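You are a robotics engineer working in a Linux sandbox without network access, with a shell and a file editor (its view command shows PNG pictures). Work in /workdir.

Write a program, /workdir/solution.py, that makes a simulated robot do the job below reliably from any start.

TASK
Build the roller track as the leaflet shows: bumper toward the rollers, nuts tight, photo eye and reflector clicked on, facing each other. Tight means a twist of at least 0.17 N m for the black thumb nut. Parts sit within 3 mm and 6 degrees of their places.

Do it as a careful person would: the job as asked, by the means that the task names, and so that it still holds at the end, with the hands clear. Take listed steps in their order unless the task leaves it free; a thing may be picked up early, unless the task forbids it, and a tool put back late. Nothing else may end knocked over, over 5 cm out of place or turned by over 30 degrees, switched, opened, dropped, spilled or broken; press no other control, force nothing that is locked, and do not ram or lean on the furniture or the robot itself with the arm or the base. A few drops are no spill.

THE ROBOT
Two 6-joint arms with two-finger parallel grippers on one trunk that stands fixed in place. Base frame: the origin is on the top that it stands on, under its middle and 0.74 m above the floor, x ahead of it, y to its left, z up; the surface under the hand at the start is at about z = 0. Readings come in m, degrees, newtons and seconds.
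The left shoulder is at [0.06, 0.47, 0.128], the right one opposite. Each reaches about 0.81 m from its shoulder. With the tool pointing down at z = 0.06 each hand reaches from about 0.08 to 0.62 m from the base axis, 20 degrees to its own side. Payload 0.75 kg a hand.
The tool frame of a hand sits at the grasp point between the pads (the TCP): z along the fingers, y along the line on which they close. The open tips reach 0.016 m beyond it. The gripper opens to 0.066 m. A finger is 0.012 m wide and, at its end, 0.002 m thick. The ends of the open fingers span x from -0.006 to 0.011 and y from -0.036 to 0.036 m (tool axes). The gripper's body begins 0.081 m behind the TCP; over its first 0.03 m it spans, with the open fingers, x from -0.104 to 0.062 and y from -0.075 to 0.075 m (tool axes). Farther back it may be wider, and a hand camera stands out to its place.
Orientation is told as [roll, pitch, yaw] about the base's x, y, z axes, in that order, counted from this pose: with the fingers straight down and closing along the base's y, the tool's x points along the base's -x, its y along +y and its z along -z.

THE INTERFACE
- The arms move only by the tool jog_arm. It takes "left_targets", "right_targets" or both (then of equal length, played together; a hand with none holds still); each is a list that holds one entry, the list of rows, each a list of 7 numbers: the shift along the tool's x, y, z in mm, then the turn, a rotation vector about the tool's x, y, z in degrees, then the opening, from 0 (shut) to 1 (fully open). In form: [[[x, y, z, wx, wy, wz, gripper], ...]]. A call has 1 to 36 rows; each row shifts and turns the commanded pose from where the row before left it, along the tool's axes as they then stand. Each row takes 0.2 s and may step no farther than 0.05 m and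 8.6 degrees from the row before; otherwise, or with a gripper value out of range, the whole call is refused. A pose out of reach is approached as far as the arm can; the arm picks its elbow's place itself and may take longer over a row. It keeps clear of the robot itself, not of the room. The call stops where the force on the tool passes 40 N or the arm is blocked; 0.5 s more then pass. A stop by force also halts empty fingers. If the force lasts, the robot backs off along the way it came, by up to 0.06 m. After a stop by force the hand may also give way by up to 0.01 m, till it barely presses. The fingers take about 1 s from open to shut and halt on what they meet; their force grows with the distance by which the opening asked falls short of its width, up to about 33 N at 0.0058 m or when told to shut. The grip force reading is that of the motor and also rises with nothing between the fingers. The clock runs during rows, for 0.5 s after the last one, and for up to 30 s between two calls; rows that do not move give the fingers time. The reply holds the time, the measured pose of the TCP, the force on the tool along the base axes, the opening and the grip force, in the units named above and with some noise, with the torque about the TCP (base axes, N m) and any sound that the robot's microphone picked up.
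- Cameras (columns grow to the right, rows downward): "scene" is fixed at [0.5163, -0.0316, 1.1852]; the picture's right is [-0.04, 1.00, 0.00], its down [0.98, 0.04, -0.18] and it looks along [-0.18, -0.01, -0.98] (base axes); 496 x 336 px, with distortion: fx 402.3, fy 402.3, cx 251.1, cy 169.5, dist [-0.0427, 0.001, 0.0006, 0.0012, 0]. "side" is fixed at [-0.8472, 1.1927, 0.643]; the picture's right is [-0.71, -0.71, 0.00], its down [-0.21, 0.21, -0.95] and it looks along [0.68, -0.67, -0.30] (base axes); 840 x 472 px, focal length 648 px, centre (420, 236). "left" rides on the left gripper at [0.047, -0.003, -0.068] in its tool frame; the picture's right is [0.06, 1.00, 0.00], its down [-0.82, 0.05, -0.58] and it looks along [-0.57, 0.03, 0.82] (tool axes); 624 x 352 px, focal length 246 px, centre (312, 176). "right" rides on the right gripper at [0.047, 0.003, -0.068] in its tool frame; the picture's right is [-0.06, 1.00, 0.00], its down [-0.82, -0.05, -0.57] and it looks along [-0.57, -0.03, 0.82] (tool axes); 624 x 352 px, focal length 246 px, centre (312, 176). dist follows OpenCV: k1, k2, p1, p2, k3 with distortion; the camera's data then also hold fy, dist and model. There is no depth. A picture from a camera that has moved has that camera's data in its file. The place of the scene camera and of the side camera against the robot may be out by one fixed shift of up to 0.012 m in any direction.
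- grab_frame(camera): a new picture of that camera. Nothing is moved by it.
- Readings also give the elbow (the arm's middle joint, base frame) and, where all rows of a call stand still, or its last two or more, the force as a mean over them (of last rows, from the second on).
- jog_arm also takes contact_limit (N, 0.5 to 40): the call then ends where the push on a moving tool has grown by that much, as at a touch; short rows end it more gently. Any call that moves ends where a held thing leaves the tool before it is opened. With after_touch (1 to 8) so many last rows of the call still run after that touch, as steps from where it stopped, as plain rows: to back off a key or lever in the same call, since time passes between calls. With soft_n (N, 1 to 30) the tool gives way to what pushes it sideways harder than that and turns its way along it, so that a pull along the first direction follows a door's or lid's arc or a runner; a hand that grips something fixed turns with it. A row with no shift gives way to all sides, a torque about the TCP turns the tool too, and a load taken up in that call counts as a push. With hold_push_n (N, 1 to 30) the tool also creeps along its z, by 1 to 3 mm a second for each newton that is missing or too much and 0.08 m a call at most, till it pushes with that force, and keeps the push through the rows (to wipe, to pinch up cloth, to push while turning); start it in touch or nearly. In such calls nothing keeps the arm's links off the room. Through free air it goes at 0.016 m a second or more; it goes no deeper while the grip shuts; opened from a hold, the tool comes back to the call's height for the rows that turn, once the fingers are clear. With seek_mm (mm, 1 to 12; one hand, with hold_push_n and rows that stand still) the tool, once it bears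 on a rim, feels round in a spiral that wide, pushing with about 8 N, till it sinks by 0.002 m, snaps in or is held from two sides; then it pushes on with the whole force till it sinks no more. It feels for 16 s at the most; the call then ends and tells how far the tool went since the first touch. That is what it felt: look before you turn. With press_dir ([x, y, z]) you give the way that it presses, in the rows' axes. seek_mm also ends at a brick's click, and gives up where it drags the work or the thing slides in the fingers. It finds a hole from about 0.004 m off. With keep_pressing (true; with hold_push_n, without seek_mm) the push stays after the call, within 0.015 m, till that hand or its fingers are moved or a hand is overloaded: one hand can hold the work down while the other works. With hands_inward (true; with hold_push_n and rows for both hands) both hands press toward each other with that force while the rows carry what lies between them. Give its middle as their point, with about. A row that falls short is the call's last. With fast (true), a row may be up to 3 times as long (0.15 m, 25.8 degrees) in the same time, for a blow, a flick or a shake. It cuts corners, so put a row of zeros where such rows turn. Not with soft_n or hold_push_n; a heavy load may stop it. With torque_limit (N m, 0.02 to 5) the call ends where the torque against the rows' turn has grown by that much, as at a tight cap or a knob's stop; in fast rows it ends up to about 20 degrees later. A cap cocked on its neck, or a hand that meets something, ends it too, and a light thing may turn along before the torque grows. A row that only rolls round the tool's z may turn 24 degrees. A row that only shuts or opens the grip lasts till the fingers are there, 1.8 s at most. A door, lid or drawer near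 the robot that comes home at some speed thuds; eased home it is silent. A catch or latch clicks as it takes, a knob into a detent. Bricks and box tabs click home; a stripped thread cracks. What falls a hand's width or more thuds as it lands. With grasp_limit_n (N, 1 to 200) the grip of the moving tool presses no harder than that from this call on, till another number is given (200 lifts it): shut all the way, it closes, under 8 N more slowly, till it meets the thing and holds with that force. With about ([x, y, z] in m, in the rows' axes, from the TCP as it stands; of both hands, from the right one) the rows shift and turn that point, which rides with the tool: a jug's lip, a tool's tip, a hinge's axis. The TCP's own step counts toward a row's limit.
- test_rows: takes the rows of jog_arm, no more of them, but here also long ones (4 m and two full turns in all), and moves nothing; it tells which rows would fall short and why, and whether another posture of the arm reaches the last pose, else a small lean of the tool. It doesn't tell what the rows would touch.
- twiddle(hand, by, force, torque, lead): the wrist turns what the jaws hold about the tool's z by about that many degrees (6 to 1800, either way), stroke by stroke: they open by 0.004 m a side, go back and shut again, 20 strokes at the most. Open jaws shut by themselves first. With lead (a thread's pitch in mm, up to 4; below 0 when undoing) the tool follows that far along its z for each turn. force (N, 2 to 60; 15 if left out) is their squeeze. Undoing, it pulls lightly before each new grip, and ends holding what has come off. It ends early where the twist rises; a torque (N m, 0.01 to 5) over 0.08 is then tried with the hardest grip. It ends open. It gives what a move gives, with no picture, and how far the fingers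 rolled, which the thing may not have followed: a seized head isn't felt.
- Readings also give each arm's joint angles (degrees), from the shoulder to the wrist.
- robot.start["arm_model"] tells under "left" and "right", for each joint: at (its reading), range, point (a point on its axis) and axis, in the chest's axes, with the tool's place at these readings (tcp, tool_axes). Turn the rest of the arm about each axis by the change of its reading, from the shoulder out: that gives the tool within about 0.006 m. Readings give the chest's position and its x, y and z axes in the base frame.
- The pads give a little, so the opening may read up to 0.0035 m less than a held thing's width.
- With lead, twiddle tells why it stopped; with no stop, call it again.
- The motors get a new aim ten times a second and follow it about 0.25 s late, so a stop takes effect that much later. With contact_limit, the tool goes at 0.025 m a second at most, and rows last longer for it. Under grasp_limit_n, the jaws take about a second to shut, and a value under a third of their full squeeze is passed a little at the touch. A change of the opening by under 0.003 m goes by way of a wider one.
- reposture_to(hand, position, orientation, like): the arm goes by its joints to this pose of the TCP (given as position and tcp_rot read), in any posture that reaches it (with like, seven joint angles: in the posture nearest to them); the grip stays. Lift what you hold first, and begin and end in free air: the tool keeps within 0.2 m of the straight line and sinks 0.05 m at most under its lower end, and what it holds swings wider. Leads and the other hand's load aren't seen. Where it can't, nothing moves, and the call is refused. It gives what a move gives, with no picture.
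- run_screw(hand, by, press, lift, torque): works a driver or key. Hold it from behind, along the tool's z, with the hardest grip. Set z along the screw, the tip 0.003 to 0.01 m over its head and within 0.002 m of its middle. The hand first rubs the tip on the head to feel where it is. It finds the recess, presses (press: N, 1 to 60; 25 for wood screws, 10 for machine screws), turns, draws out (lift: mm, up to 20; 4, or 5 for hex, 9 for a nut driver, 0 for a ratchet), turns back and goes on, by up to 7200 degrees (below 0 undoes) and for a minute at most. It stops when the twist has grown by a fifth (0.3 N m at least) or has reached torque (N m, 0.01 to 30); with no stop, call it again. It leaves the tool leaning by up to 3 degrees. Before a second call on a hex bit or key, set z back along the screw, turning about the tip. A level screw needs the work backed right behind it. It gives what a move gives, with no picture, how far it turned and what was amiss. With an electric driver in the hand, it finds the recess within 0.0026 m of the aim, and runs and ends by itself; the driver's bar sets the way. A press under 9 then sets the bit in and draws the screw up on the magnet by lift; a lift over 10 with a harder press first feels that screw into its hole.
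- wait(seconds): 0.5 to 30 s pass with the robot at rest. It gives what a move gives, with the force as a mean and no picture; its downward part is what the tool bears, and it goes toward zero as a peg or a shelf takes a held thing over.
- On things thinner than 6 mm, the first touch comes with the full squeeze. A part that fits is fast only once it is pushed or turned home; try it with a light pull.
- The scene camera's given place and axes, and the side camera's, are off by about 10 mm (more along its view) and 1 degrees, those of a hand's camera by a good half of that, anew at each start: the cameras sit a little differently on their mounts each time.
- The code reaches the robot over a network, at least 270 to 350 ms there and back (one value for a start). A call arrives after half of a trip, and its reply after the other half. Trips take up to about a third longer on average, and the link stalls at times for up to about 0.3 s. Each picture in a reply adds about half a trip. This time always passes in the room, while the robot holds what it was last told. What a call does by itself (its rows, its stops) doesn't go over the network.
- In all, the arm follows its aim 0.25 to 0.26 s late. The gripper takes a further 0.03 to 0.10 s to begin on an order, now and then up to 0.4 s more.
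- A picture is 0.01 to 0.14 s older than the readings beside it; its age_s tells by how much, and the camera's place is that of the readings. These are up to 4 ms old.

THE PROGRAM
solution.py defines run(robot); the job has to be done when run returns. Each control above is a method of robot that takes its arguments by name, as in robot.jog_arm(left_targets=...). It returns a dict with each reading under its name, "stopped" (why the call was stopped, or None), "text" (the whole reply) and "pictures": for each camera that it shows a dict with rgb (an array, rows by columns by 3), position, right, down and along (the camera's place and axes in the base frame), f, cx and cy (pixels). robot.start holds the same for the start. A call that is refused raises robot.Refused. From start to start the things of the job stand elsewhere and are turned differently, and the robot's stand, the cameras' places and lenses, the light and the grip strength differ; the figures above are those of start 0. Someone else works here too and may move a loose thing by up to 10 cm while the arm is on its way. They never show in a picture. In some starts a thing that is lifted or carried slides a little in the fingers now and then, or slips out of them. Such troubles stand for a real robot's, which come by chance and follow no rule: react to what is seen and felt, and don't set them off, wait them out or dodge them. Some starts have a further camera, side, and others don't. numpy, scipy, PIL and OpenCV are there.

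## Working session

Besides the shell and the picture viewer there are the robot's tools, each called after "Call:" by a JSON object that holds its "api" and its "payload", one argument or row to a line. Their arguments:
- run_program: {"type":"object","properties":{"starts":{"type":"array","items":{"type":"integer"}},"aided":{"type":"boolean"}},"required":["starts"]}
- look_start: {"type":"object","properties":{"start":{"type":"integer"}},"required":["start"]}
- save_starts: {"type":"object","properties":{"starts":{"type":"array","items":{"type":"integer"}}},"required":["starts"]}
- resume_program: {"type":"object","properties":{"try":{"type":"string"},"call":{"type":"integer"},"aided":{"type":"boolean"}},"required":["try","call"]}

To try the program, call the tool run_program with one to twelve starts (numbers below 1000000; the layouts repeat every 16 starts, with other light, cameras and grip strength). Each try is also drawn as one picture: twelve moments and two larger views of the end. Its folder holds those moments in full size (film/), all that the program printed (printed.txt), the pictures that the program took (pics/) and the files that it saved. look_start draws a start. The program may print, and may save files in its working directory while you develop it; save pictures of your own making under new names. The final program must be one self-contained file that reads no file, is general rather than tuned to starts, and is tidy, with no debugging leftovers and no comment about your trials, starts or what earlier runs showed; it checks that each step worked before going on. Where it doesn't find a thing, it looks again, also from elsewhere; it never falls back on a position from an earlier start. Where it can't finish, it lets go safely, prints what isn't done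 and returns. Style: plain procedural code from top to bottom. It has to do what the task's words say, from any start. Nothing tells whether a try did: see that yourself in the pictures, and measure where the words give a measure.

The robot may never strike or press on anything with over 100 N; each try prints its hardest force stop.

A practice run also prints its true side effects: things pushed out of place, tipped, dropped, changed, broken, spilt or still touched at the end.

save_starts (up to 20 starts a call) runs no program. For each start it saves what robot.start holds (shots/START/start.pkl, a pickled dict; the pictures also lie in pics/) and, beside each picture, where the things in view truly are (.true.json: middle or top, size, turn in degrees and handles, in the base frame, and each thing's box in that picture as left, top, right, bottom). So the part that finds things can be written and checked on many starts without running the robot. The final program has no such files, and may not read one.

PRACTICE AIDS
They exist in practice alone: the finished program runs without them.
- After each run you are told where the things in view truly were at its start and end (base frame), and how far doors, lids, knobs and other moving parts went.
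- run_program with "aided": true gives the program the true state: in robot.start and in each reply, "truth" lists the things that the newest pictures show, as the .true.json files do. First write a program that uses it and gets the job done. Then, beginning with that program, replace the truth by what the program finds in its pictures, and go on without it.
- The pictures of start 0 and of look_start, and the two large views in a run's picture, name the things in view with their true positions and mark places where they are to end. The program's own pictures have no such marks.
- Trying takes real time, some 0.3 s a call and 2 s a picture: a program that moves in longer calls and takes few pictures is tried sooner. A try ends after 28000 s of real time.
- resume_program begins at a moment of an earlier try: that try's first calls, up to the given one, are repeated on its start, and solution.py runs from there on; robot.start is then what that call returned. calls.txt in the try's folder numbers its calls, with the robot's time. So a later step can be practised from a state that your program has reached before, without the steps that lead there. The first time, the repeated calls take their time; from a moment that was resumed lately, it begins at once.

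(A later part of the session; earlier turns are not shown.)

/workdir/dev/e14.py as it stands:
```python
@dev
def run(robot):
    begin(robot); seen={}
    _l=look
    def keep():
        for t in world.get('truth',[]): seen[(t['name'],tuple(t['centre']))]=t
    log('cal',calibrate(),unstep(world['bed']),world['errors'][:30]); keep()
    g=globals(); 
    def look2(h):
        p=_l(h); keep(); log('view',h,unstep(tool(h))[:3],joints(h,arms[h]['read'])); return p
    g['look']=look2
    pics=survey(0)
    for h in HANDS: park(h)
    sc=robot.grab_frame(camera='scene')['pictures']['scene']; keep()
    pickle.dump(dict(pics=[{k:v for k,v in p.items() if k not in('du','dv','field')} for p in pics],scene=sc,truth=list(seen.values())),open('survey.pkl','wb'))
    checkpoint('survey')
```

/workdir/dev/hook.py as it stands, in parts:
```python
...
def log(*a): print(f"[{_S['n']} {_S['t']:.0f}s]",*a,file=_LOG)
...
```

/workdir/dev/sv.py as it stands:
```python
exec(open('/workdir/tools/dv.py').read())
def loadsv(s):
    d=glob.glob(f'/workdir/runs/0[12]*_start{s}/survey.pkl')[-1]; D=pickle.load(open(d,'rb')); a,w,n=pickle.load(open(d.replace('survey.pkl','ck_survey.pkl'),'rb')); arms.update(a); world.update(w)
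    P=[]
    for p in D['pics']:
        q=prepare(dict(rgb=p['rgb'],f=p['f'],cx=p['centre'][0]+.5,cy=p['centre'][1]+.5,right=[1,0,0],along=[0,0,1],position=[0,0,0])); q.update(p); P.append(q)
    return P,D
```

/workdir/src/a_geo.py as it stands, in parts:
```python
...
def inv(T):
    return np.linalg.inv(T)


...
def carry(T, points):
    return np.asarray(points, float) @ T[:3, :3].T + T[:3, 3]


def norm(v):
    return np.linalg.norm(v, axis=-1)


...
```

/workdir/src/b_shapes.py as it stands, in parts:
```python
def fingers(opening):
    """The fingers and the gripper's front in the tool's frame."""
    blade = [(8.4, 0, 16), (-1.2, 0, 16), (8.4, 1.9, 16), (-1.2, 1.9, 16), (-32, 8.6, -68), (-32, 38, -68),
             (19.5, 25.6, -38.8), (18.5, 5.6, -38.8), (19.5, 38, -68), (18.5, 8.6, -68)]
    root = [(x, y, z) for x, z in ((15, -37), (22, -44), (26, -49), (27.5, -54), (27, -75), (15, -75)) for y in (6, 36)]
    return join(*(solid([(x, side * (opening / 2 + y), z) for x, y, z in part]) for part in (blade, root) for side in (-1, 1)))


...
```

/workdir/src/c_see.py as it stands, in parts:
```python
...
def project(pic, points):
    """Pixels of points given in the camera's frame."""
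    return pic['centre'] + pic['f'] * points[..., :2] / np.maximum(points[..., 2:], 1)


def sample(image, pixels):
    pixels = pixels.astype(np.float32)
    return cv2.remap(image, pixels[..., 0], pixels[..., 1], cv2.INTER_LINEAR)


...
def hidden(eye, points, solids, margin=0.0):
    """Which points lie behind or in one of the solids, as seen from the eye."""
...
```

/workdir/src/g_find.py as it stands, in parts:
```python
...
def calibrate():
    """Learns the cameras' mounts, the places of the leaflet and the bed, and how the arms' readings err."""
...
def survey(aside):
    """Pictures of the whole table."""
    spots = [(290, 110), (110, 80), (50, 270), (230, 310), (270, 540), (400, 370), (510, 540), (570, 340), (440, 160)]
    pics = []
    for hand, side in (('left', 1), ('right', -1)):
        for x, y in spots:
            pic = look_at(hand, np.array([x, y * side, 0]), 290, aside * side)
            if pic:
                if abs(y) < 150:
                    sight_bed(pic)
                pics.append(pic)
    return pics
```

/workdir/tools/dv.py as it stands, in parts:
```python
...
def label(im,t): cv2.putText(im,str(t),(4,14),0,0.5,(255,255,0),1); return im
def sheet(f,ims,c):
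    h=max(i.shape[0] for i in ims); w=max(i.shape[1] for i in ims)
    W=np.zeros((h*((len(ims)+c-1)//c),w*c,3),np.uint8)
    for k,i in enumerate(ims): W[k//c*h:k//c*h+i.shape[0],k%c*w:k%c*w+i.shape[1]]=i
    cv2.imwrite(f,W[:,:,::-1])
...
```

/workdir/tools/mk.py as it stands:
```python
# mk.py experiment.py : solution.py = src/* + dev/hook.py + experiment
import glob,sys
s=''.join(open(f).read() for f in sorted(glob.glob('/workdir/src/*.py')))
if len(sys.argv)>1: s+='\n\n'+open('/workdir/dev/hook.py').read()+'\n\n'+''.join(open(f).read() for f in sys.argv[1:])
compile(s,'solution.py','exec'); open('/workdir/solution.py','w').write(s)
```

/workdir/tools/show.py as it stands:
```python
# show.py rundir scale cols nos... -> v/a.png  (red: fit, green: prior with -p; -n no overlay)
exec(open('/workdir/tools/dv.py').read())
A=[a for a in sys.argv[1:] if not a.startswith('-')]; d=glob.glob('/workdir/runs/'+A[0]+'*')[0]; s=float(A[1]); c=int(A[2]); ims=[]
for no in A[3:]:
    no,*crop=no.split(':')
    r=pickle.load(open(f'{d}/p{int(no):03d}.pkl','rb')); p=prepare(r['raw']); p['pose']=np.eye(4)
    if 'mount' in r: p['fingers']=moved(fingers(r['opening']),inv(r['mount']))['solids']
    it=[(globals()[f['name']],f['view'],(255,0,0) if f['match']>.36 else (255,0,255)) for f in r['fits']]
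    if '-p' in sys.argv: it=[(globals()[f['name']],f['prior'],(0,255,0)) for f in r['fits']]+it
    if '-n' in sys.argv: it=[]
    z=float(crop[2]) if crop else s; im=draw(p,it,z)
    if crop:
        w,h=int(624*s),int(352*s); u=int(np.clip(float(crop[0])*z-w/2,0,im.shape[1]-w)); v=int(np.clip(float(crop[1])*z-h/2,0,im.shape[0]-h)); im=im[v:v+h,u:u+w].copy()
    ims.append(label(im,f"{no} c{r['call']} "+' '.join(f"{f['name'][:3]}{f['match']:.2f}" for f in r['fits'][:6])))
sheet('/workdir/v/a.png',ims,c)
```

View /workdir/v/a.png

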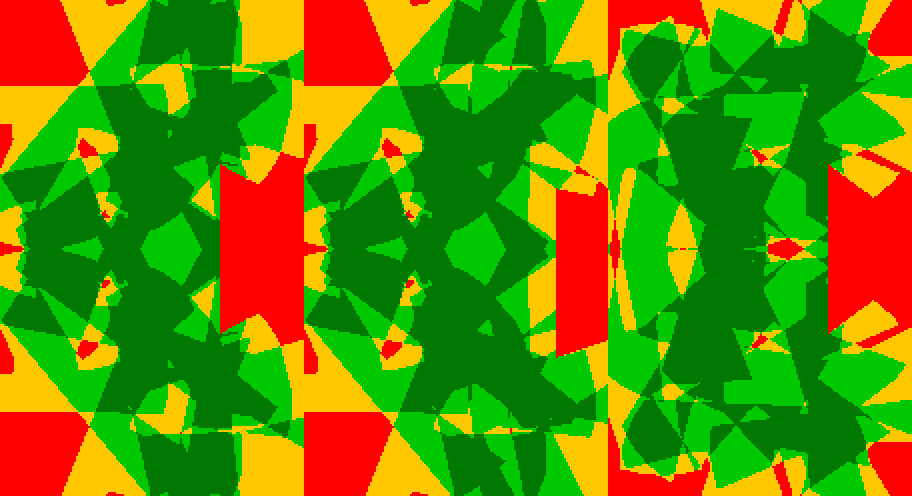

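```bash
cd /workdir; sed -i 's/(50, 270), (230, 310)/(50, 270), (170, 210), (230, 330)/' src/g_find.py
python tools/mk.py dev/e14.py
```

```text
(no output)
```

Call:
{"api": "run_program", "payload": {
  "starts": [28,29,31,32,36,37,39,41],
  "aided": true
}}

```text
start 28: the program ran to its end; ended at 132 s after 62 calls; force stops 0; side effects: none; picture: runs/018_start28/film.png
truly, at the start (base frame, m): roller track bed middle [0.23, -0.063, 0.033], turned 4.0 degrees; white bearing strip middle [0.304, 0.314, 0.018], turned 5.0 degrees; teal guide rail middle [0.297, 0.404, 0.014], turned 5.0 degrees; white bearing strip middle [0.308, 0.269, 0.018], turned 5.0 degrees; teal guide rail middle [0.301, 0.359, 0.014], turned 5.0 degrees; steel roller middle [0.175, -0.3, 0.015], turned 129.0 degrees; steel roller middle [0.103, -0.232, 0.01], turned 98.0 degrees; steel roller middle [0.333, -0.294, 0.018], turned 0.0 degrees; steel roller middle [0.371, -0.294, 0.018], turned 0.0 degrees; steel roller middle [0.281, -0.518, 0.01], turned 63.0 degrees; steel roller middle [0.643, -0.362, 0.01], turned 144.0 degrees; orange brake roller middle [0.295, -0.294, 0.018], turned 0.0 degrees; orange brake roller middle [0.447, -0.294, 0.018], turned 0.0 degrees; yellow end stop middle [0.378, 0.225, 0.034], turned -85.0 degrees; black thumb nut middle [0.234, -0.398, 0.015], turned -141.0 degrees; black thumb nut middle [0.391, -0.541, 0.007], turned -127.0 degrees
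truly, at the end (base frame, m): roller track bed middle [0.23, -0.063, 0.033], turned 4.0 degrees; white bearing strip middle [0.304, 0.314, 0.018], turned 5.0 degrees; teal guide rail middle [0.297, 0.404, 0.014], turned 5.0 degrees; white bearing strip middle [0.308, 0.269, 0.018], turned 5.0 degrees; teal guide rail middle [0.301, 0.359, 0.014], turned 5.0 degrees; steel roller middle [0.175, -0.3, 0.015], turned 129.0 degrees; steel roller middle [0.103, -0.232, 0.01], turned 98.0 degrees; steel roller middle [0.333, -0.294, 0.018], turned 0.0 degrees; steel roller middle [0.371, -0.294, 0.018], turned 0.0 degrees; steel roller middle [0.281, -0.518, 0.01], turned 63.0 degrees; steel roller middle [0.643, -0.362, 0.01], turned 144.0 degrees; orange brake roller middle [0.295, -0.294, 0.018], turned 0.0 degrees; orange brake roller middle [0.447, -0.294, 0.018], turned 0.0 degrees; yellow end stop middle [0.378, 0.225, 0.034], turned -85.0 degrees; black thumb nut middle [0.234, -0.398, 0.015], turned -141.0 degrees; black thumb nut middle [0.391, -0.541, 0.007], turned -127.0 degrees

start 29: the program ran to its end; ended at 131 s after 62 calls; force stops 0; side effects: none; picture: runs/018_start29/film.png
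truly, at the start (base frame, m): roller track bed middle [0.314, -0.009, 0.033], turned -90.0 degrees; white bearing strip middle [0.352, 0.313, 0.018], turned 0.0 degrees; teal guide rail middle [0.381, 0.497, 0.006], turned -13.0 degrees; white bearing strip middle [0.352, 0.268, 0.018], turned 0.0 degrees; teal guide rail middle [0.352, 0.358, 0.014], turned 0.0 degrees; steel roller middle [0.116, -0.314, 0.01], turned -149.0 degrees; steel roller middle [0.082, -0.187, 0.01], turned 106.0 degrees; steel roller middle [0.333, -0.294, 0.018], turned 0.0 degrees; steel roller middle [0.371, -0.294, 0.018], turned 0.0 degrees; steel roller middle [0.409, -0.294, 0.018], turned 0.0 degrees; steel roller middle [0.407, -0.517, 0.01], turned 122.0 degrees; orange brake roller middle [0.472, -0.058, 0.01], turned 172.0 degrees; orange brake roller middle [0.447, -0.294, 0.018], turned 0.0 degrees; yellow end stop middle [0.418, 0.218, 0.034], turned -90.0 degrees; black thumb nut middle [0.239, -0.416, 0.015], turned 25.0 degrees; black thumb nut middle [0.258, -0.304, 0.015], turned -70.0 degrees
truly, at the end (base frame, m): roller track bed middle [0.314, -0.009, 0.033], turned -90.0 degrees; white bearing strip middle [0.352, 0.313, 0.018], turned 0.0 degrees; teal guide rail middle [0.381, 0.497, 0.006], turned -13.0 degrees; white bearing strip middle [0.352, 0.268, 0.018], turned 0.0 degrees; teal guide rail middle [0.352, 0.358, 0.014], turned 0.0 degrees; steel roller middle [0.116, -0.314, 0.01], turned -149.0 degrees; steel roller middle [0.082, -0.187, 0.01], turned 106.0 degrees; steel roller middle [0.333, -0.294, 0.018], turned 0.0 degrees; steel roller middle [0.371, -0.294, 0.018], turned 0.0 degrees; steel roller middle [0.409, -0.294, 0.018], turned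 0.0 degrees; steel roller middle [0.407, -0.517, 0.01], turned 122.0 degrees; orange brake roller middle [0.472, -0.058, 0.01], turned 172.0 degrees; orange brake roller middle [0.447, -0.294, 0.018], turned 0.0 degrees; yellow end stop middle [0.418, 0.218, 0.034], turned -90.0 degrees; black thumb nut middle [0.239, -0.416, 0.015], turned 25.0 degrees; black thumb nut middle [0.258, -0.304, 0.015], turned -70.0 degrees

start 31: the program ran to its end; ended at 132 s after 63 calls; force stops 0; side effects: none; picture: runs/018_start31/film.png
truly, at the start (base frame, m): roller track bed middle [0.268, -0.013, 0.033], turned -101.0 degrees; white bearing strip middle [0.429, 0.468, 0.007], turned 9.0 degrees; teal guide rail middle [0.352, 0.403, 0.014], turned 0.0 degrees; white bearing strip middle [0.352, 0.268, 0.018], turned 0.0 degrees; teal guide rail middle [0.232, 0.348, 0.014], turned -178.0 degrees; steel roller middle [0.187, -0.227, 0.016], turned -98.0 degrees; steel roller middle [0.263, -0.471, 0.01], turned 76.0 degrees; steel roller middle [0.333, -0.294, 0.018], turned 0.0 degrees; steel roller middle [0.371, -0.294, 0.018], turned 0.0 degrees; steel roller middle [0.409, -0.294, 0.018], turned 0.0 degrees; steel roller middle [0.485, -0.294, 0.018], turned 0.0 degrees; orange brake roller middle [0.295, -0.294, 0.018], turned 0.0 degrees; orange brake roller middle [0.654, -0.303, 0.01], turned 31.0 degrees; yellow end stop middle [0.418, 0.218, 0.034], turned -90.0 degrees; black thumb nut middle [0.046, -0.273, 0.007], turned 98.0 degrees; black thumb nut middle [0.238, -0.362, 0.015], turned 26.0 degrees
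truly, at the end (base frame, m): roller track bed middle [0.268, -0.013, 0.033], turned -101.0 degrees; white bearing strip middle [0.429, 0.468, 0.007], turned 9.0 degrees; teal guide rail middle [0.352, 0.403, 0.014], turned 0.0 degrees; white bearing strip middle [0.352, 0.268, 0.018], turned 0.0 degrees; teal guide rail middle [0.232, 0.348, 0.014], turned -178.0 degrees; steel roller middle [0.187, -0.227, 0.016], turned -98.0 degrees; steel roller middle [0.263, -0.471, 0.01], turned 76.0 degrees; steel roller middle [0.333, -0.294, 0.018], turned 0.0 degrees; steel roller middle [0.371, -0.294, 0.018], turned 0.0 degrees; steel roller middle [0.409, -0.294, 0.018], turned 0.0 degrees; steel roller middle [0.485, -0.294, 0.018], turned 0.0 degrees; orange brake roller middle [0.295, -0.294, 0.018], turned 0.0 degrees; orange brake roller middle [0.654, -0.303, 0.01], turned 31.0 degrees; yellow end stop middle [0.418, 0.218, 0.034], turned -90.0 degrees; black thumb nut middle [0.046, -0.273, 0.007], turned 98.0 degrees; black thumb nut middle [0.238, -0.362, 0.015], turned 26.0 degrees

start 32: the program ran to its end; ended at 141 s after 63 calls; force stops 0; side effects: none; picture: runs/018_start32/film.png
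truly, at the start (base frame, m): roller track bed middle [0.335, -0.007, 0.033], turned 9.0 degrees; white bearing strip middle [0.426, 0.314, 0.018], turned 178.0 degrees; teal guide rail middle [0.36, 0.393, 0.014], turned 0.0 degrees; white bearing strip middle [0.458, 0.251, 0.018], turned 0.0 degrees; teal guide rail middle [0.36, 0.348, 0.014], turned 0.0 degrees; steel roller middle [0.275, -0.299, 0.018], turned -110.0 degrees; steel roller middle [0.201, -0.189, 0.01], turned 85.0 degrees; steel roller middle [0.573, -0.467, 0.01], turned 151.0 degrees; steel roller middle [0.371, -0.295, 0.018], turned 0.0 degrees; steel roller middle [0.56, -0.332, 0.01], turned -57.0 degrees; steel roller middle [0.446, -0.519, 0.01], turned -173.0 degrees; orange brake roller middle [0.074, -0.285, 0.01], turned 172.0 degrees; orange brake roller middle [0.411, -0.171, 0.014], turned 178.0 degrees; yellow end stop middle [0.426, 0.208, 0.034], turned -90.0 degrees; black thumb nut middle [0.206, -0.469, 0.007], turned 162.0 degrees; black thumb nut middle [0.321, -0.222, 0.015], turned -150.0 degrees
truly, at the end (base frame, m): roller track bed middle [0.335, -0.007, 0.033], turned 9.0 degrees; white bearing strip middle [0.426, 0.314, 0.018], turned 178.0 degrees; teal guide rail middle [0.36, 0.393, 0.014], turned 0.0 degrees; white bearing strip middle [0.458, 0.251, 0.018], turned 0.0 degrees; teal guide rail middle [0.36, 0.348, 0.014], turned 0.0 degrees; steel roller middle [0.275, -0.299, 0.018], turned -110.0 degrees; steel roller middle [0.201, -0.189, 0.01], turned 85.0 degrees; steel roller middle [0.573, -0.467, 0.01], turned 151.0 degrees; steel roller middle [0.371, -0.295, 0.018], turned 0.0 degrees; steel roller middle [0.56, -0.332, 0.01], turned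 -57.0 degrees; steel roller middle [0.446, -0.519, 0.01], turned -173.0 degrees; orange brake roller middle [0.074, -0.285, 0.01], turned 172.0 degrees; orange brake roller middle [0.411, -0.171, 0.014], turned 178.0 degrees; yellow end stop middle [0.426, 0.208, 0.034], turned -90.0 degrees; black thumb nut middle [0.206, -0.469, 0.007], turned 162.0 degrees; black thumb nut middle [0.321, -0.222, 0.015], turned -150.0 degrees

start 36: the program ran to its end; ended at 141 s after 63 calls; force stops 0; side effects: none; picture: runs/018_start36/film.png
truly, at the start (base frame, m): roller track bed middle [0.265, -0.065, 0.033], turned -90.0 degrees; white bearing strip middle [0.306, 0.251, 0.018], turned -1.0 degrees; teal guide rail middle [0.307, 0.341, 0.014], turned -1.0 degrees; white bearing strip middle [0.382, 0.438, 0.01], turned 1.0 degrees; teal guide rail middle [0.234, 0.382, 0.006], turned 180.0 degrees; steel roller middle [-0.015, -0.223, 0.01], turned -172.0 degrees; steel roller middle [0.327, -0.587, 0.01], turned -122.0 degrees; steel roller middle [0.428, -0.036, 0.01], turned -19.0 degrees; steel roller middle [0.321, -0.344, 0.018], turned 0.0 degrees; steel roller middle [0.359, -0.344, 0.018], turned 0.0 degrees; steel roller middle [0.435, -0.344, 0.018], turned 0.0 degrees; orange brake roller middle [0.245, -0.344, 0.018], turned 0.0 degrees; orange brake roller middle [0.397, -0.344, 0.018], turned 0.0 degrees; yellow end stop middle [0.371, 0.155, 0.034], turned -91.0 degrees; black thumb nut middle [0.282, -0.49, 0.008], turned -73.0 degrees; black thumb nut middle [0.213, -0.45, 0.015], turned 141.0 degrees
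truly, at the end (base frame, m): roller track bed middle [0.265, -0.065, 0.033], turned -90.0 degrees; white bearing strip middle [0.306, 0.251, 0.018], turned -1.0 degrees; teal guide rail middle [0.307, 0.341, 0.014], turned -1.0 degrees; white bearing strip middle [0.382, 0.438, 0.01], turned 1.0 degrees; teal guide rail middle [0.234, 0.382, 0.006], turned 180.0 degrees; steel roller middle [-0.015, -0.223, 0.01], turned -172.0 degrees; steel roller middle [0.327, -0.587, 0.01], turned -122.0 degrees; steel roller middle [0.428, -0.036, 0.01], turned -19.0 degrees; steel roller middle [0.321, -0.344, 0.018], turned 0.0 degrees; steel roller middle [0.359, -0.344, 0.018], turned 0.0 degrees; steel roller middle [0.435, -0.344, 0.018], turned 0.0 degrees; orange brake roller middle [0.245, -0.344, 0.018], turned 0.0 degrees; orange brake roller middle [0.397, -0.344, 0.018], turned 0.0 degrees; yellow end stop middle [0.371, 0.155, 0.034], turned -91.0 degrees; black thumb nut middle [0.282, -0.49, 0.008], turned -73.0 degrees; black thumb nut middle [0.213, -0.45, 0.015], turned 141.0 degrees

start 37: the program ran to its end; ended at 144 s after 63 calls; force stops 0; side effects: none; picture: runs/018_start37/film.png
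truly, at the start (base frame, m): roller track bed middle [0.312, -0.023, 0.033], turned -88.0 degrees; white bearing strip middle [0.351, 0.325, 0.018], turned -3.0 degrees; teal guide rail middle [0.357, 0.483, 0.011], turned 147.0 degrees; white bearing strip middle [0.349, 0.28, 0.018], turned -3.0 degrees; teal guide rail middle [0.104, 0.238, 0.006], turned -96.0 degrees; steel roller middle [0.15, 0.007, 0.01], turned 1.0 degrees; steel roller middle [0.257, -0.294, 0.018], turned 0.0 degrees; steel roller middle [0.382, -0.497, 0.01], turned -64.0 degrees; steel roller middle [0.114, -0.32, 0.01], turned -137.0 degrees; steel roller middle [0.409, -0.294, 0.018], turned 0.0 degrees; steel roller middle [0.487, 0.065, 0.01], turned -169.0 degrees; orange brake roller middle [0.65, -0.432, 0.01], turned -13.0 degrees; orange brake roller middle [0.447, -0.294, 0.018], turned 0.0 degrees; yellow end stop middle [0.411, 0.226, 0.034], turned -93.0 degrees; black thumb nut middle [0.311, -0.227, 0.015], turned -53.0 degrees; black thumb nut middle [0.22, -0.443, 0.011], turned -8.0 degrees
truly, at the end (base frame, m): roller track bed middle [0.312, -0.023, 0.033], turned -88.0 degrees; white bearing strip middle [0.351, 0.325, 0.018], turned -3.0 degrees; teal guide rail middle [0.357, 0.483, 0.011], turned 147.0 degrees; white bearing strip middle [0.349, 0.28, 0.018], turned -3.0 degrees; teal guide rail middle [0.104, 0.238, 0.006], turned -96.0 degrees; steel roller middle [0.15, 0.007, 0.01], turned 1.0 degrees; steel roller middle [0.257, -0.294, 0.018], turned 0.0 degrees; steel roller middle [0.382, -0.497, 0.01], turned -64.0 degrees; steel roller middle [0.114, -0.32, 0.01], turned -137.0 degrees; steel roller middle [0.409, -0.294, 0.018], turned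 0.0 degrees; steel roller middle [0.487, 0.065, 0.01], turned -169.0 degrees; orange brake roller middle [0.65, -0.432, 0.01], turned -13.0 degrees; orange brake roller middle [0.447, -0.294, 0.018], turned 0.0 degrees; yellow end stop middle [0.411, 0.226, 0.034], turned -93.0 degrees; black thumb nut middle [0.311, -0.227, 0.015], turned -53.0 degrees; black thumb nut middle [0.22, -0.443, 0.011], turned -8.0 degrees

start 39: the program ran to its end; ended at 143 s after 63 calls; force stops 0; side effects: none; picture: runs/018_start39/film.png
truly, at the start (base frame, m): roller track bed middle [0.256, 0.045, 0.033], turned -87.0 degrees; white bearing strip middle [0.306, 0.387, 0.018], turned 4.0 degrees; teal guide rail middle [0.347, 0.545, 0.011], turned -159.0 degrees; white bearing strip middle [0.308, 0.35, 0.018], turned 1.0 degrees; teal guide rail middle [0.305, 0.44, 0.014], turned 1.0 degrees; steel roller middle [0.135, -0.318, 0.016], turned 101.0 degrees; steel roller middle [0.249, -0.451, 0.01], turned 178.0 degrees; steel roller middle [0.21, -0.212, 0.019], turned -169.0 degrees; steel roller middle [0.321, -0.244, 0.018], turned 0.0 degrees; steel roller middle [0.414, -0.455, 0.01], turned -90.0 degrees; steel roller middle [0.435, -0.244, 0.018], turned 0.0 degrees; orange brake roller middle [-0.01, -0.19, 0.01], turned 39.0 degrees; orange brake roller middle [0.397, -0.244, 0.018], turned 0.0 degrees; yellow end stop middle [0.375, 0.302, 0.034], turned -89.0 degrees; black thumb nut middle [0.092, -0.102, 0.007], turned 40.0 degrees; black thumb nut middle [0.267, -0.32, 0.015], turned -34.0 degrees
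truly, at the end (base frame, m): roller track bed middle [0.256, 0.045, 0.033], turned -87.0 degrees; white bearing strip middle [0.306, 0.387, 0.018], turned 4.0 degrees; teal guide rail middle [0.347, 0.545, 0.011], turned -159.0 degrees; white bearing strip middle [0.308, 0.35, 0.018], turned 1.0 degrees; teal guide rail middle [0.305, 0.44, 0.014], turned 1.0 degrees; steel roller middle [0.135, -0.318, 0.016], turned 101.0 degrees; steel roller middle [0.249, -0.451, 0.01], turned 178.0 degrees; steel roller middle [0.21, -0.212, 0.019], turned -169.0 degrees; steel roller middle [0.321, -0.244, 0.018], turned 0.0 degrees; steel roller middle [0.414, -0.455, 0.01], turned -90.0 degrees; steel roller middle [0.435, -0.244, 0.018], turned 0.0 degrees; orange brake roller middle [-0.01, -0.19, 0.01], turned 39.0 degrees; orange brake roller middle [0.397, -0.244, 0.018], turned 0.0 degrees; yellow end stop middle [0.375, 0.302, 0.034], turned -89.0 degrees; black thumb nut middle [0.092, -0.102, 0.007], turned 40.0 degrees; black thumb nut middle [0.267, -0.32, 0.015], turned -34.0 degrees

start 41: the program ran to its end; ended at 136 s after 63 calls; force stops 0; side effects: none; picture: runs/018_start41/film.png
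truly, at the start (base frame, m): roller track bed middle [0.303, -0.006, 0.033], turned -91.0 degrees; white bearing strip middle [0.352, 0.313, 0.018], turned 0.0 degrees; teal guide rail middle [0.352, 0.403, 0.014], turned 0.0 degrees; white bearing strip middle [0.412, 0.498, 0.01], turned 6.0 degrees; teal guide rail middle [0.352, 0.358, 0.014], turned 0.0 degrees; steel roller middle [0.096, -0.187, 0.01], turned 40.0 degrees; steel roller middle [0.25, -0.462, 0.015], turned -166.0 degrees; steel roller middle [0.387, -0.479, 0.01], turned -78.0 degrees; steel roller middle [0.371, -0.294, 0.018], turned 0.0 degrees; steel roller middle [0.409, -0.294, 0.018], turned 0.0 degrees; steel roller middle [0.485, -0.294, 0.018], turned 0.0 degrees; orange brake roller middle [0.295, -0.294, 0.018], turned 0.0 degrees; orange brake roller middle [0.438, -0.41, 0.018], turned 87.0 degrees; yellow end stop middle [0.418, 0.218, 0.034], turned -90.0 degrees; black thumb nut middle [0.245, -0.323, 0.015], turned -102.0 degrees; black thumb nut middle [0.622, -0.332, 0.007], turned -167.0 degrees
truly, at the end (base frame, m): roller track bed middle [0.303, -0.006, 0.033], turned -91.0 degrees; white bearing strip middle [0.352, 0.313, 0.018], turned 0.0 degrees; teal guide rail middle [0.352, 0.403, 0.014], turned 0.0 degrees; white bearing strip middle [0.412, 0.498, 0.01], turned 6.0 degrees; teal guide rail middle [0.352, 0.358, 0.014], turned 0.0 degrees; steel roller middle [0.096, -0.187, 0.01], turned 40.0 degrees; steel roller middle [0.25, -0.462, 0.015], turned -166.0 degrees; steel roller middle [0.387, -0.479, 0.01], turned -78.0 degrees; steel roller middle [0.371, -0.294, 0.018], turned 0.0 degrees; steel roller middle [0.409, -0.294, 0.018], turned 0.0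 degrees; steel roller middle [0.485, -0.294, 0.018], turned 0.0 degrees; orange brake roller middle [0.295, -0.294, 0.018], turned 0.0 degrees; orange brake roller middle [0.438, -0.41, 0.018], turned 87.0 degrees; yellow end stop middle [0.418, 0.218, 0.034], turned -90.0 degrees; black thumb nut middle [0.245, -0.323, 0.015], turned -102.0 degrees; black thumb nut middle [0.622, -0.332, 0.007], turned -167.0 degrees
```

```bash
cd /workdir; for d in runs/018*; do echo $d $(grep -c view $d/log.txt) $(grep ' cal ' $d/log.txt | cut -c1-70) $(grep '>' $d/log.txt | wc -l); done; grep BED runs/018_start36/log.txt | cut -c1-100| tail -18; python /tmp/s.py 2>/dev/null; cat > /tmp/s.py <<'E'
exec(open('/workdir/dev/sv.py').read())
P,D=loadsv(sys.argv[1]); sheet('v/a.png',[label(cv2.resize(p['rgb'],None,fx=.8,fy=.8,interpolation=cv2.INTER_AREA),k) for k,p in enumerate(P)],4)
E
python /tmp/s.py 31
```

```text
runs/018_start28 20 [19 50s] cal True [220.89 -67.03 0. 0. 0. 2.81] [ 0.06 - 0
runs/018_start29 20 [19 55s] cal True [315.61 3.18 0. -0. -0. -90.3 ] [-0.12 - 0
runs/018_start31 20 [20 56s] cal True [ 272.82 0.59 0. -0. -0. -100.8 ] [ 0
runs/018_start32 20 [20 64s] cal True [319.75 -12.93 0. 0. 0. 9.43] [ 1.08 0
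runs/018_start36 20 [20 64s] cal True [263.12 -52.46 0. -0. -0. -90.1 ] [-0.65 0
runs/018_start37 20 [20 63s] cal True [317.14 -12.98 0. 0. 0. -88.5 ] [ 1.08 0
runs/018_start39 20 [20 61s] cal True [259.52 55.18 0. 0. 0. -87.9 ] [ 0.19 0
runs/018_start41 20 [20 59s] cal True [303.61 7.93 0. -0. -0. -91.56] [-0.82 - 0
[3 7s]   p1 BED m0.47 n425 [-36.94   1.35  -4.78   0.34  -0.34  -0.28] sd [ 6.1  4.3 12.   1.5  1.2 
[5 14s]   p2 BED m0.42 n1243 [-2.81 -0.01 -1.29  0.03 -1.43 -0.44] sd [0.4 0.2 0.5 0.5 0.3 0.1] 0.3s
[5 14s]   p2 BED m0.64 n1110 [ 2.88 -0.03 -0.81  0.03  1.9  -0.43] sd [0.3 0.1 0.4 0.4 0.2 0.1] 0.2s
[5 14s]   p2 BED m0.41 n992 [-8.36  0.09 -3.46  0.34 -0.7  -0.72] sd [1.  0.2 0.5 0.8 0.4 0.1] 0.2s
[5 14s]   p2 BED m0.64 n1108 [-37.07  -0.04  -0.81  -0.01   1.89  -0.43] sd [0.3 0.1 0.4 0.5 0.2 0.1
[5 14s]   p2 BED m0.31 n1173 [ 5.06 -0.32 -0.02  0.1  -1.17 -0.53] sd [0.9 0.2 0.7 1.2 0.4 0.1] 0.2s
[5 14s]   p2 BED m0.40 n1128 [22.58  0.6  -2.49 -0.31  0.52 -0.8 ] sd [0.7 0.2 0.5 0.6 0.3 0.1] 0.2s
[5 14s]   p2 BED m0.64 n1114 [ 0.02  0.01 -0.82  0.13  2.1  -0.  ] sd [0.2 0.1 0.4 0.4 0.2 0.1] 0.5s
[7 20s]   p3 BED m0.69 n982 [ 0.76  0.11  0.38 -0.27 -0.27 -0.14] sd [0.2 0.1 0.3 0.4 0.1 0.1] 0.1s
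[9 24s]   p4 BED m0.73 n1114 [ 0.53  0.08  0.29  0.05 -0.03 -0.02] sd [0.2 0.1 0.3 0.3 0.1 0.1] 0.1s
[12 34s]   p5 BED m0.69 n1242 [ 0.07 -0.01  0.01  0.01 -0.05 -0.01] sd [0.2 0.1 0.3 0.3 0.1 0.1] 0.1
[15 42s]   p6 BED m0.70 n749 [-0.13 -3.11  2.48 -1.82 -1.64  0.69] sd [0.2 0.2 0.4 0.3 0.1 0.1] 0.6s
[17 51s]   p7 BED m0.66 n793 [ 1.22  0.53  1.29 -0.14 -0.09  0.13] sd [0.2 0.1 0.3 0.3 0.2 0.1] 0.1s
[20 64s]   p8 BED m0.63 n1142 [ 0.53 -0.32 -0.22 -0.04 -0.14  0.05] sd [0.3 0.1 0.3 0.3 0.1 0.1] 0.1
[22 69s]   p9 BED m0.68 n560 [-0.44 -0.16 -0.63 -0.02  0.09  0.02] sd [0.4 0.3 0.8 0.5 0.2 0.1] 0.1s
[24 73s]   p10 BED m0.63 n599 [ 0.5   0.3   0.51  0.05 -0.05  0.01] sd [0.4 0.9 1.2 0.4 0.4 0.3] 0.1
[43 107s]   p19 BED m0.66 n981 [-0.01 -0.16  0.12 -0.05 -0.    0.03] sd [0.2 0.2 0.5 0.5 0.2 0.1] 0.
[45 110s]   p20 BED m0.70 n1090 [-0.39  0.46 -0.01  0.05 -0.01  0.01] sd [0.2 0.4 0.5 0.3 0.2 0.1] 0
```

View /workdir/v/a.png

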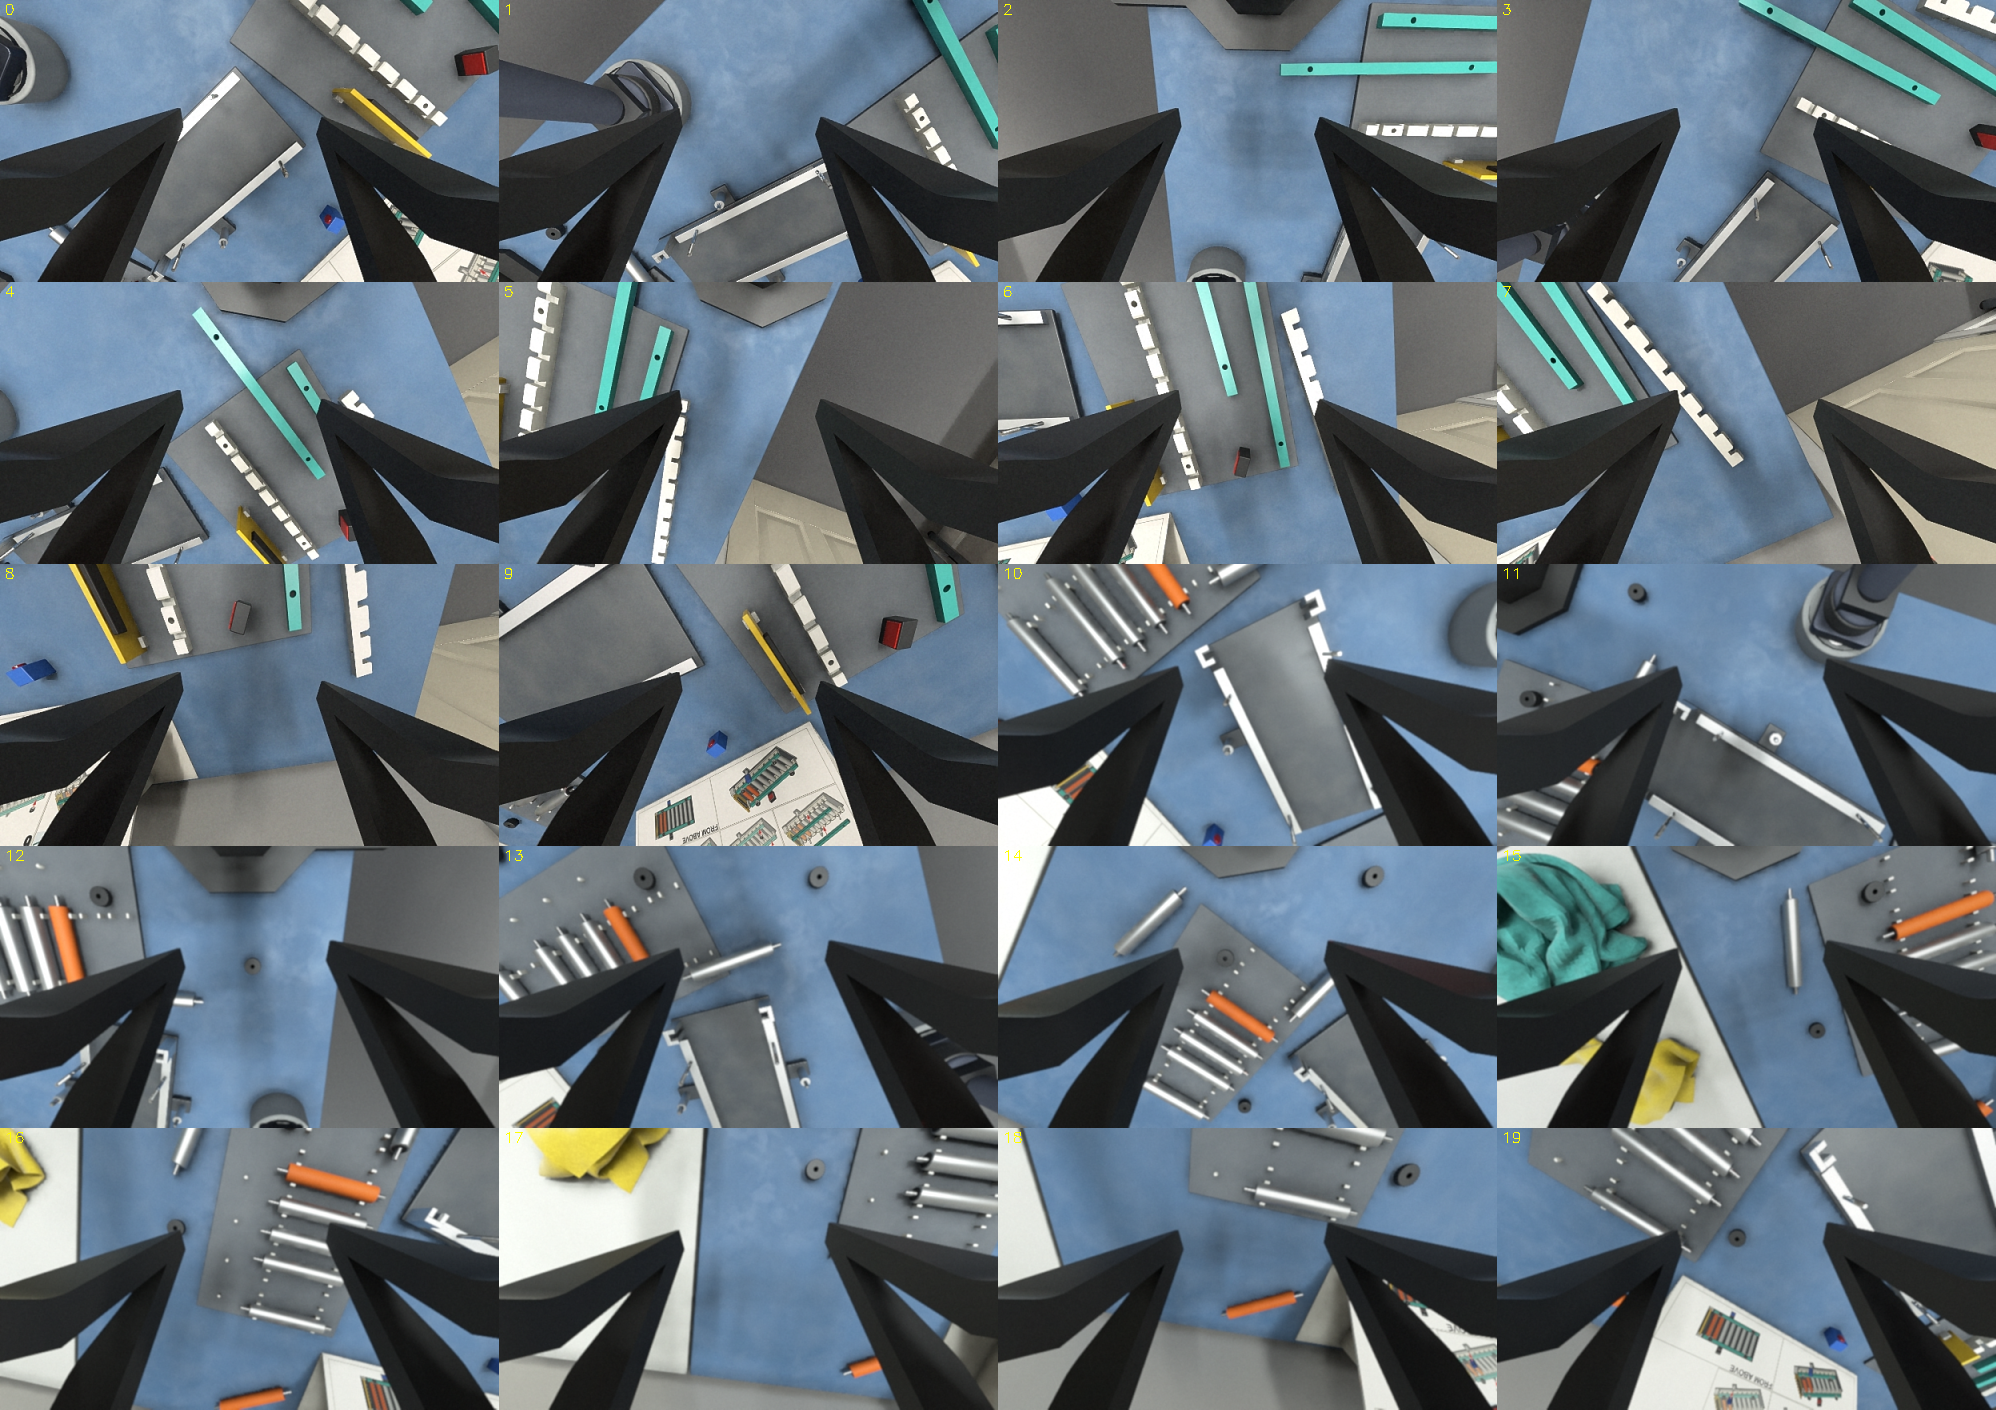

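```bash
cd /workdir; cat > dev/mos.py <<'E'
def tints(pic):
    """The logarithms of a picture's colours against the table's blue, and how far each pixel is from the fingers and the rim."""
    if 'tints' not in pic:
        logs = np.log(cv2.GaussianBlur(pic['rgb'], (0, 0), 0.6).astype(np.float32) + 8)
        v, u = np.mgrid[:logs.shape[0]:4, :logs.shape[1]:4]
        rays = np.c_[(np.c_[u.ravel(), v.ravel()] - pic['centre']) / pic['f'], np.ones(u.size)]
        free = ~hidden(np.zeros(3), 300 * rays, pic['fingers'], 1.5).reshape(u.shape)
        coarse = logs[::4, ::4][free]
        blue = (coarse[:, 2] - coarse[:, 0] > 0.3) & (coarse[:, 2] - coarse[:, 1] > 0.12)
        free = cv2.distanceTransform(np.pad(free, 1).astype(np.uint8), cv2.DIST_L2, 3)[1:-1, 1:-1]
        pic['table']=np.median(coarse[blue], axis=0); pic['nblue']=blue.mean()
        pic['tints'] = np.dstack([logs - np.median(coarse[blue], axis=0), cv2.resize(4 * free - 4, logs.shape[1::-1])])
    return pic['tints']

def plan_view(pics, height):
    cells = np.dstack([*np.mgrid[-100:760:1.25, -680:680:1.25], np.full((688, 1088), height)])
    total, weights = 0, 1e-30
    for pic in pics:
        seen = carry(inv(pic['pose']), cells)
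        values = sample(tints(pic), project(pic, seen))
        weight = (values[..., 3].clip(0, 12) / 12) ** 2 * (seen[..., 2] > 0) * ((pic['pose'][2, 3] - height) / norm(seen)) ** 40
        total, weights = total + values[..., :3] * weight[..., None], weights + weight
    return total / weights[..., None]
E
cat > /tmp/s.py <<'E'
exec(open('/workdir/dev/sv.py').read()); exec(open('/workdir/dev/mos.py').read())
ims=[]
for s in sys.argv[1:]:
    P,D=loadsv(s); t=time.time(); M=plan_view(P,18); print(s,time.time()-t,np.array([p['nblue'] for p in P]).min(),np.exp([P[0]['table'],P[-1]['table']]).ravel(),np.std([p['table']-p['table'].mean() for p in P[:10]],axis=0),np.std([p['table'].mean() for p in P[:10]]))
    ims.append((np.exp(M)*[90,125,165]).clip(0,255).astype(np.uint8)[30:-30,60:-60])
sheet('v/a.png',ims,2)
E
python /tmp/s.py 31 37 39 29
```

```text
31 1.3144826889038086 0.27149716281099956 [125. 153. 184. 107. 136. 166.] [0. 0. 0.] 0.06354018
37 1.1368606090545654 0.26875202944041565 [107. 130. 156.  97. 119. 142.] [0. 0. 0.] 0.051668882
39 1.128039836883545 0.25672236361624434 [103. 134. 166.  90. 119. 150.] [0. 0. 0.] 0.06698224
29 1.1777255535125732 0.276889613920609 [107. 132. 157.  88. 113. 137.] [0. 0. 0.] 0.058350265
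```

View /workdir/v/a.png

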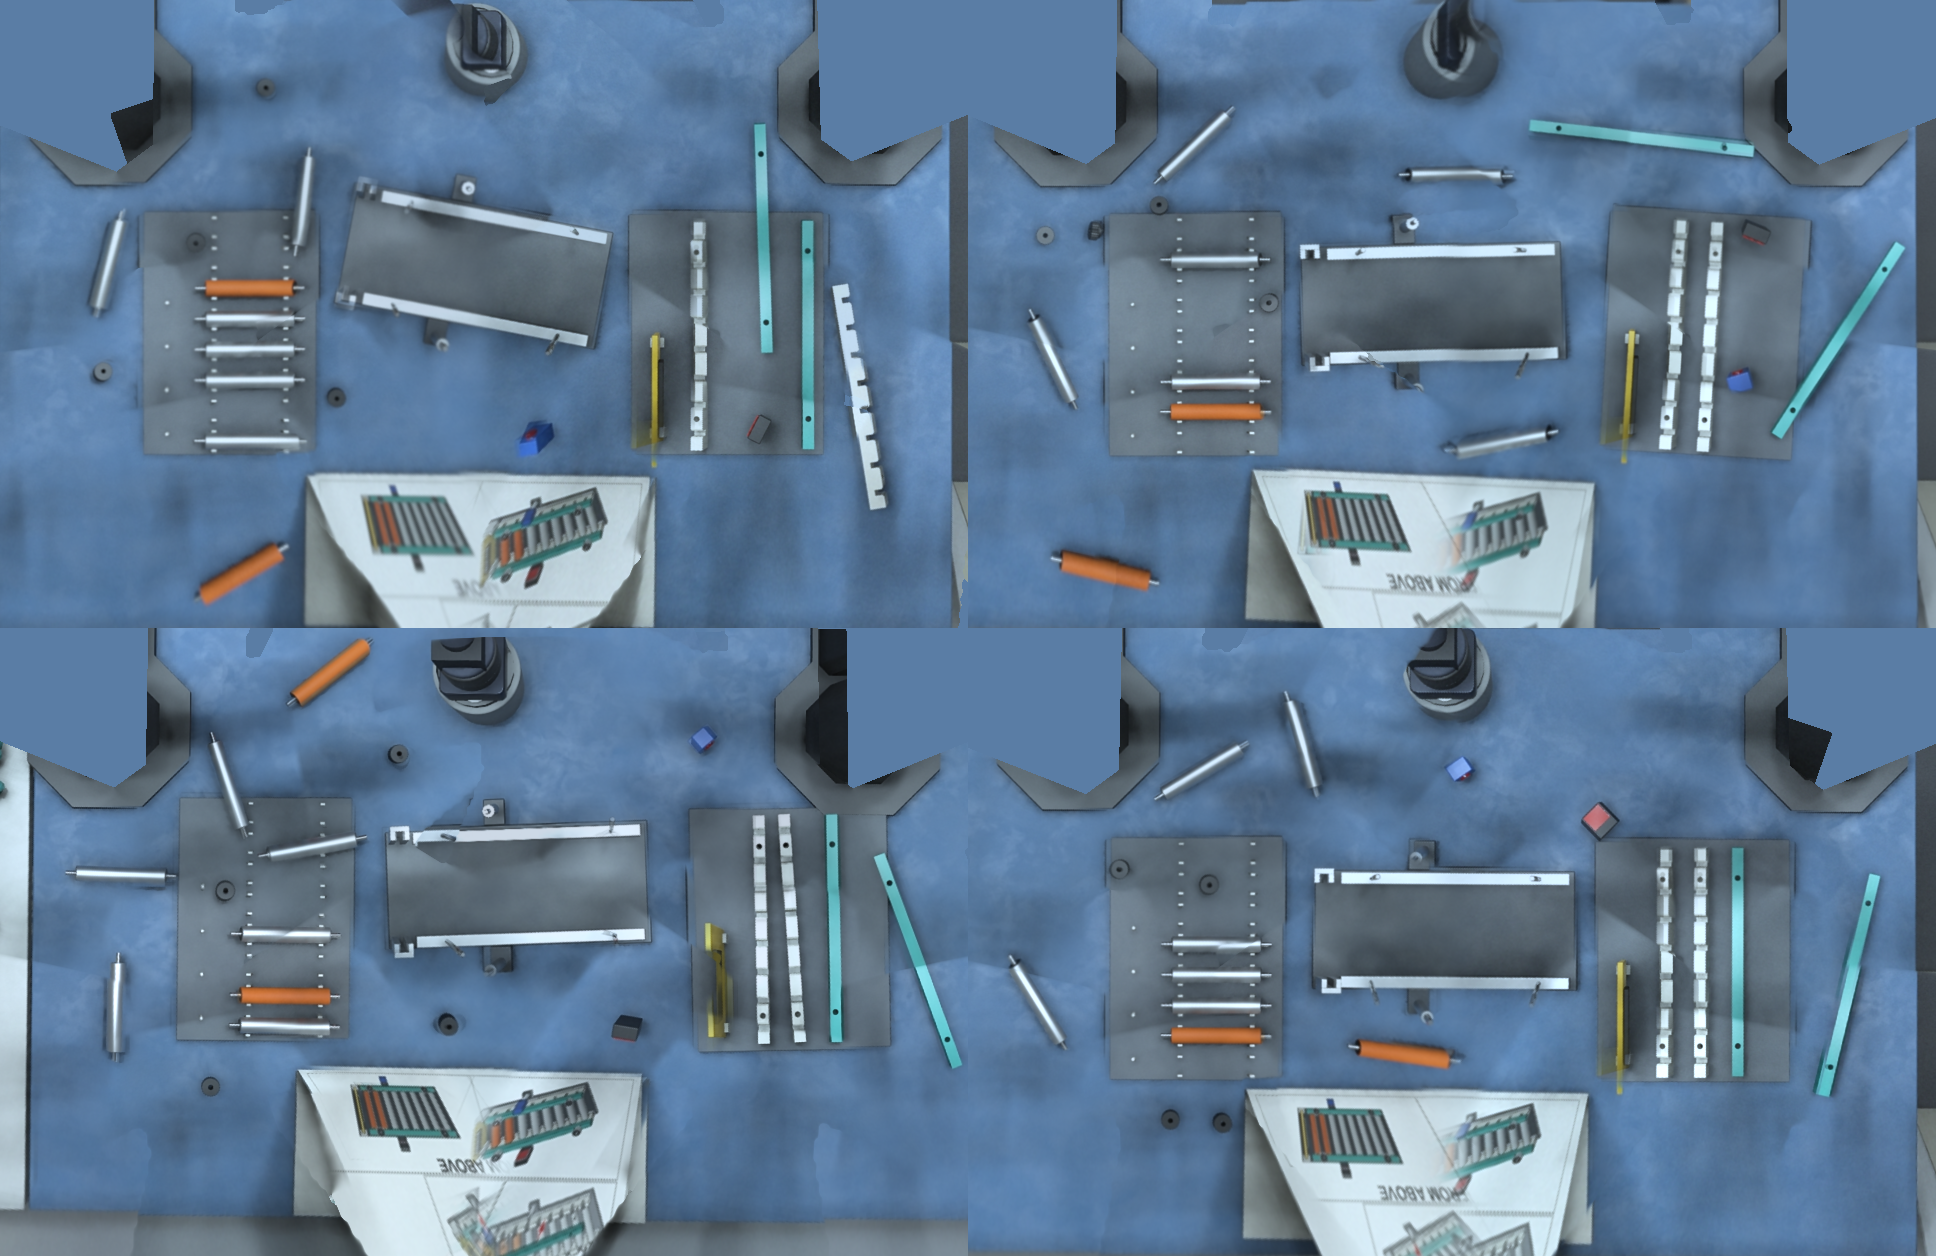

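```bash
cd /workdir; cat > /tmp/s.py <<'E'
exec(open('/workdir/dev/sv.py').read()); exec(open('/workdir/dev/mos.py').read())
def crops(P,pt,n=4,size=36):
    o=[]
    for p in P:
        L=carry(inv(p['pose']),pt); px=project(p,L)
        if L[2]>0 and sample(tints(p),px[None,None])[0,0,3]>8: o.append((norm(L),p,px,L[2]))
    ims=[]
    for d,p,px,z in sorted(o,key=lambda a:a[0])[:n]:
        k=220/(2*size*p['f']/z); im=cv2.warpAffine((255*(p['rgb']/255)**.7).astype(np.uint8),np.array([[k,0,110-k*px[0]],[0,k,110-k*px[1]]]),(220,220),flags=cv2.INTER_CUBIC); ims.append(im)
    return ims+[np.zeros((220,220,3),np.uint8)]*(n-len(ims))
def w(u,v): return np.array([-100+1.25*(v+30),-680+1.25*(u+60),15])
ims=[]
for s,pts in ((29,[w(1600-968,820-628),w(1460-968,769-628)]),(39,[w(448,1024-628),w(627,1027-628)]),(37,[w(1095-968,231),w(1756-968,233)]),(31,[w(760,430),w(536,437)])):
    P,D=loadsv(s)
    for pt in pts: ims+=crops(P,pt); print(s,pt)
sheet('v/a.png',ims,8)
E
python /tmp/s.py; python tools/show.py 016 0.75 4 7 8 9 10 13 14 15 19 -n; cp v/a.png v/b.png; python /tmp/s.py >/dev/null
```

```text
29 [177.5 185.   15. ]
29 [113.75  10.    15.  ]
39 [432.5 -45.   15. ]
39 [436.25 178.75  15.  ]
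37 [ 226.25 -446.25   15.  ]
37 [228.75 380.    15.  ]
31 [475. 345.  15.]
31 [483.75  65.    15.  ]
```

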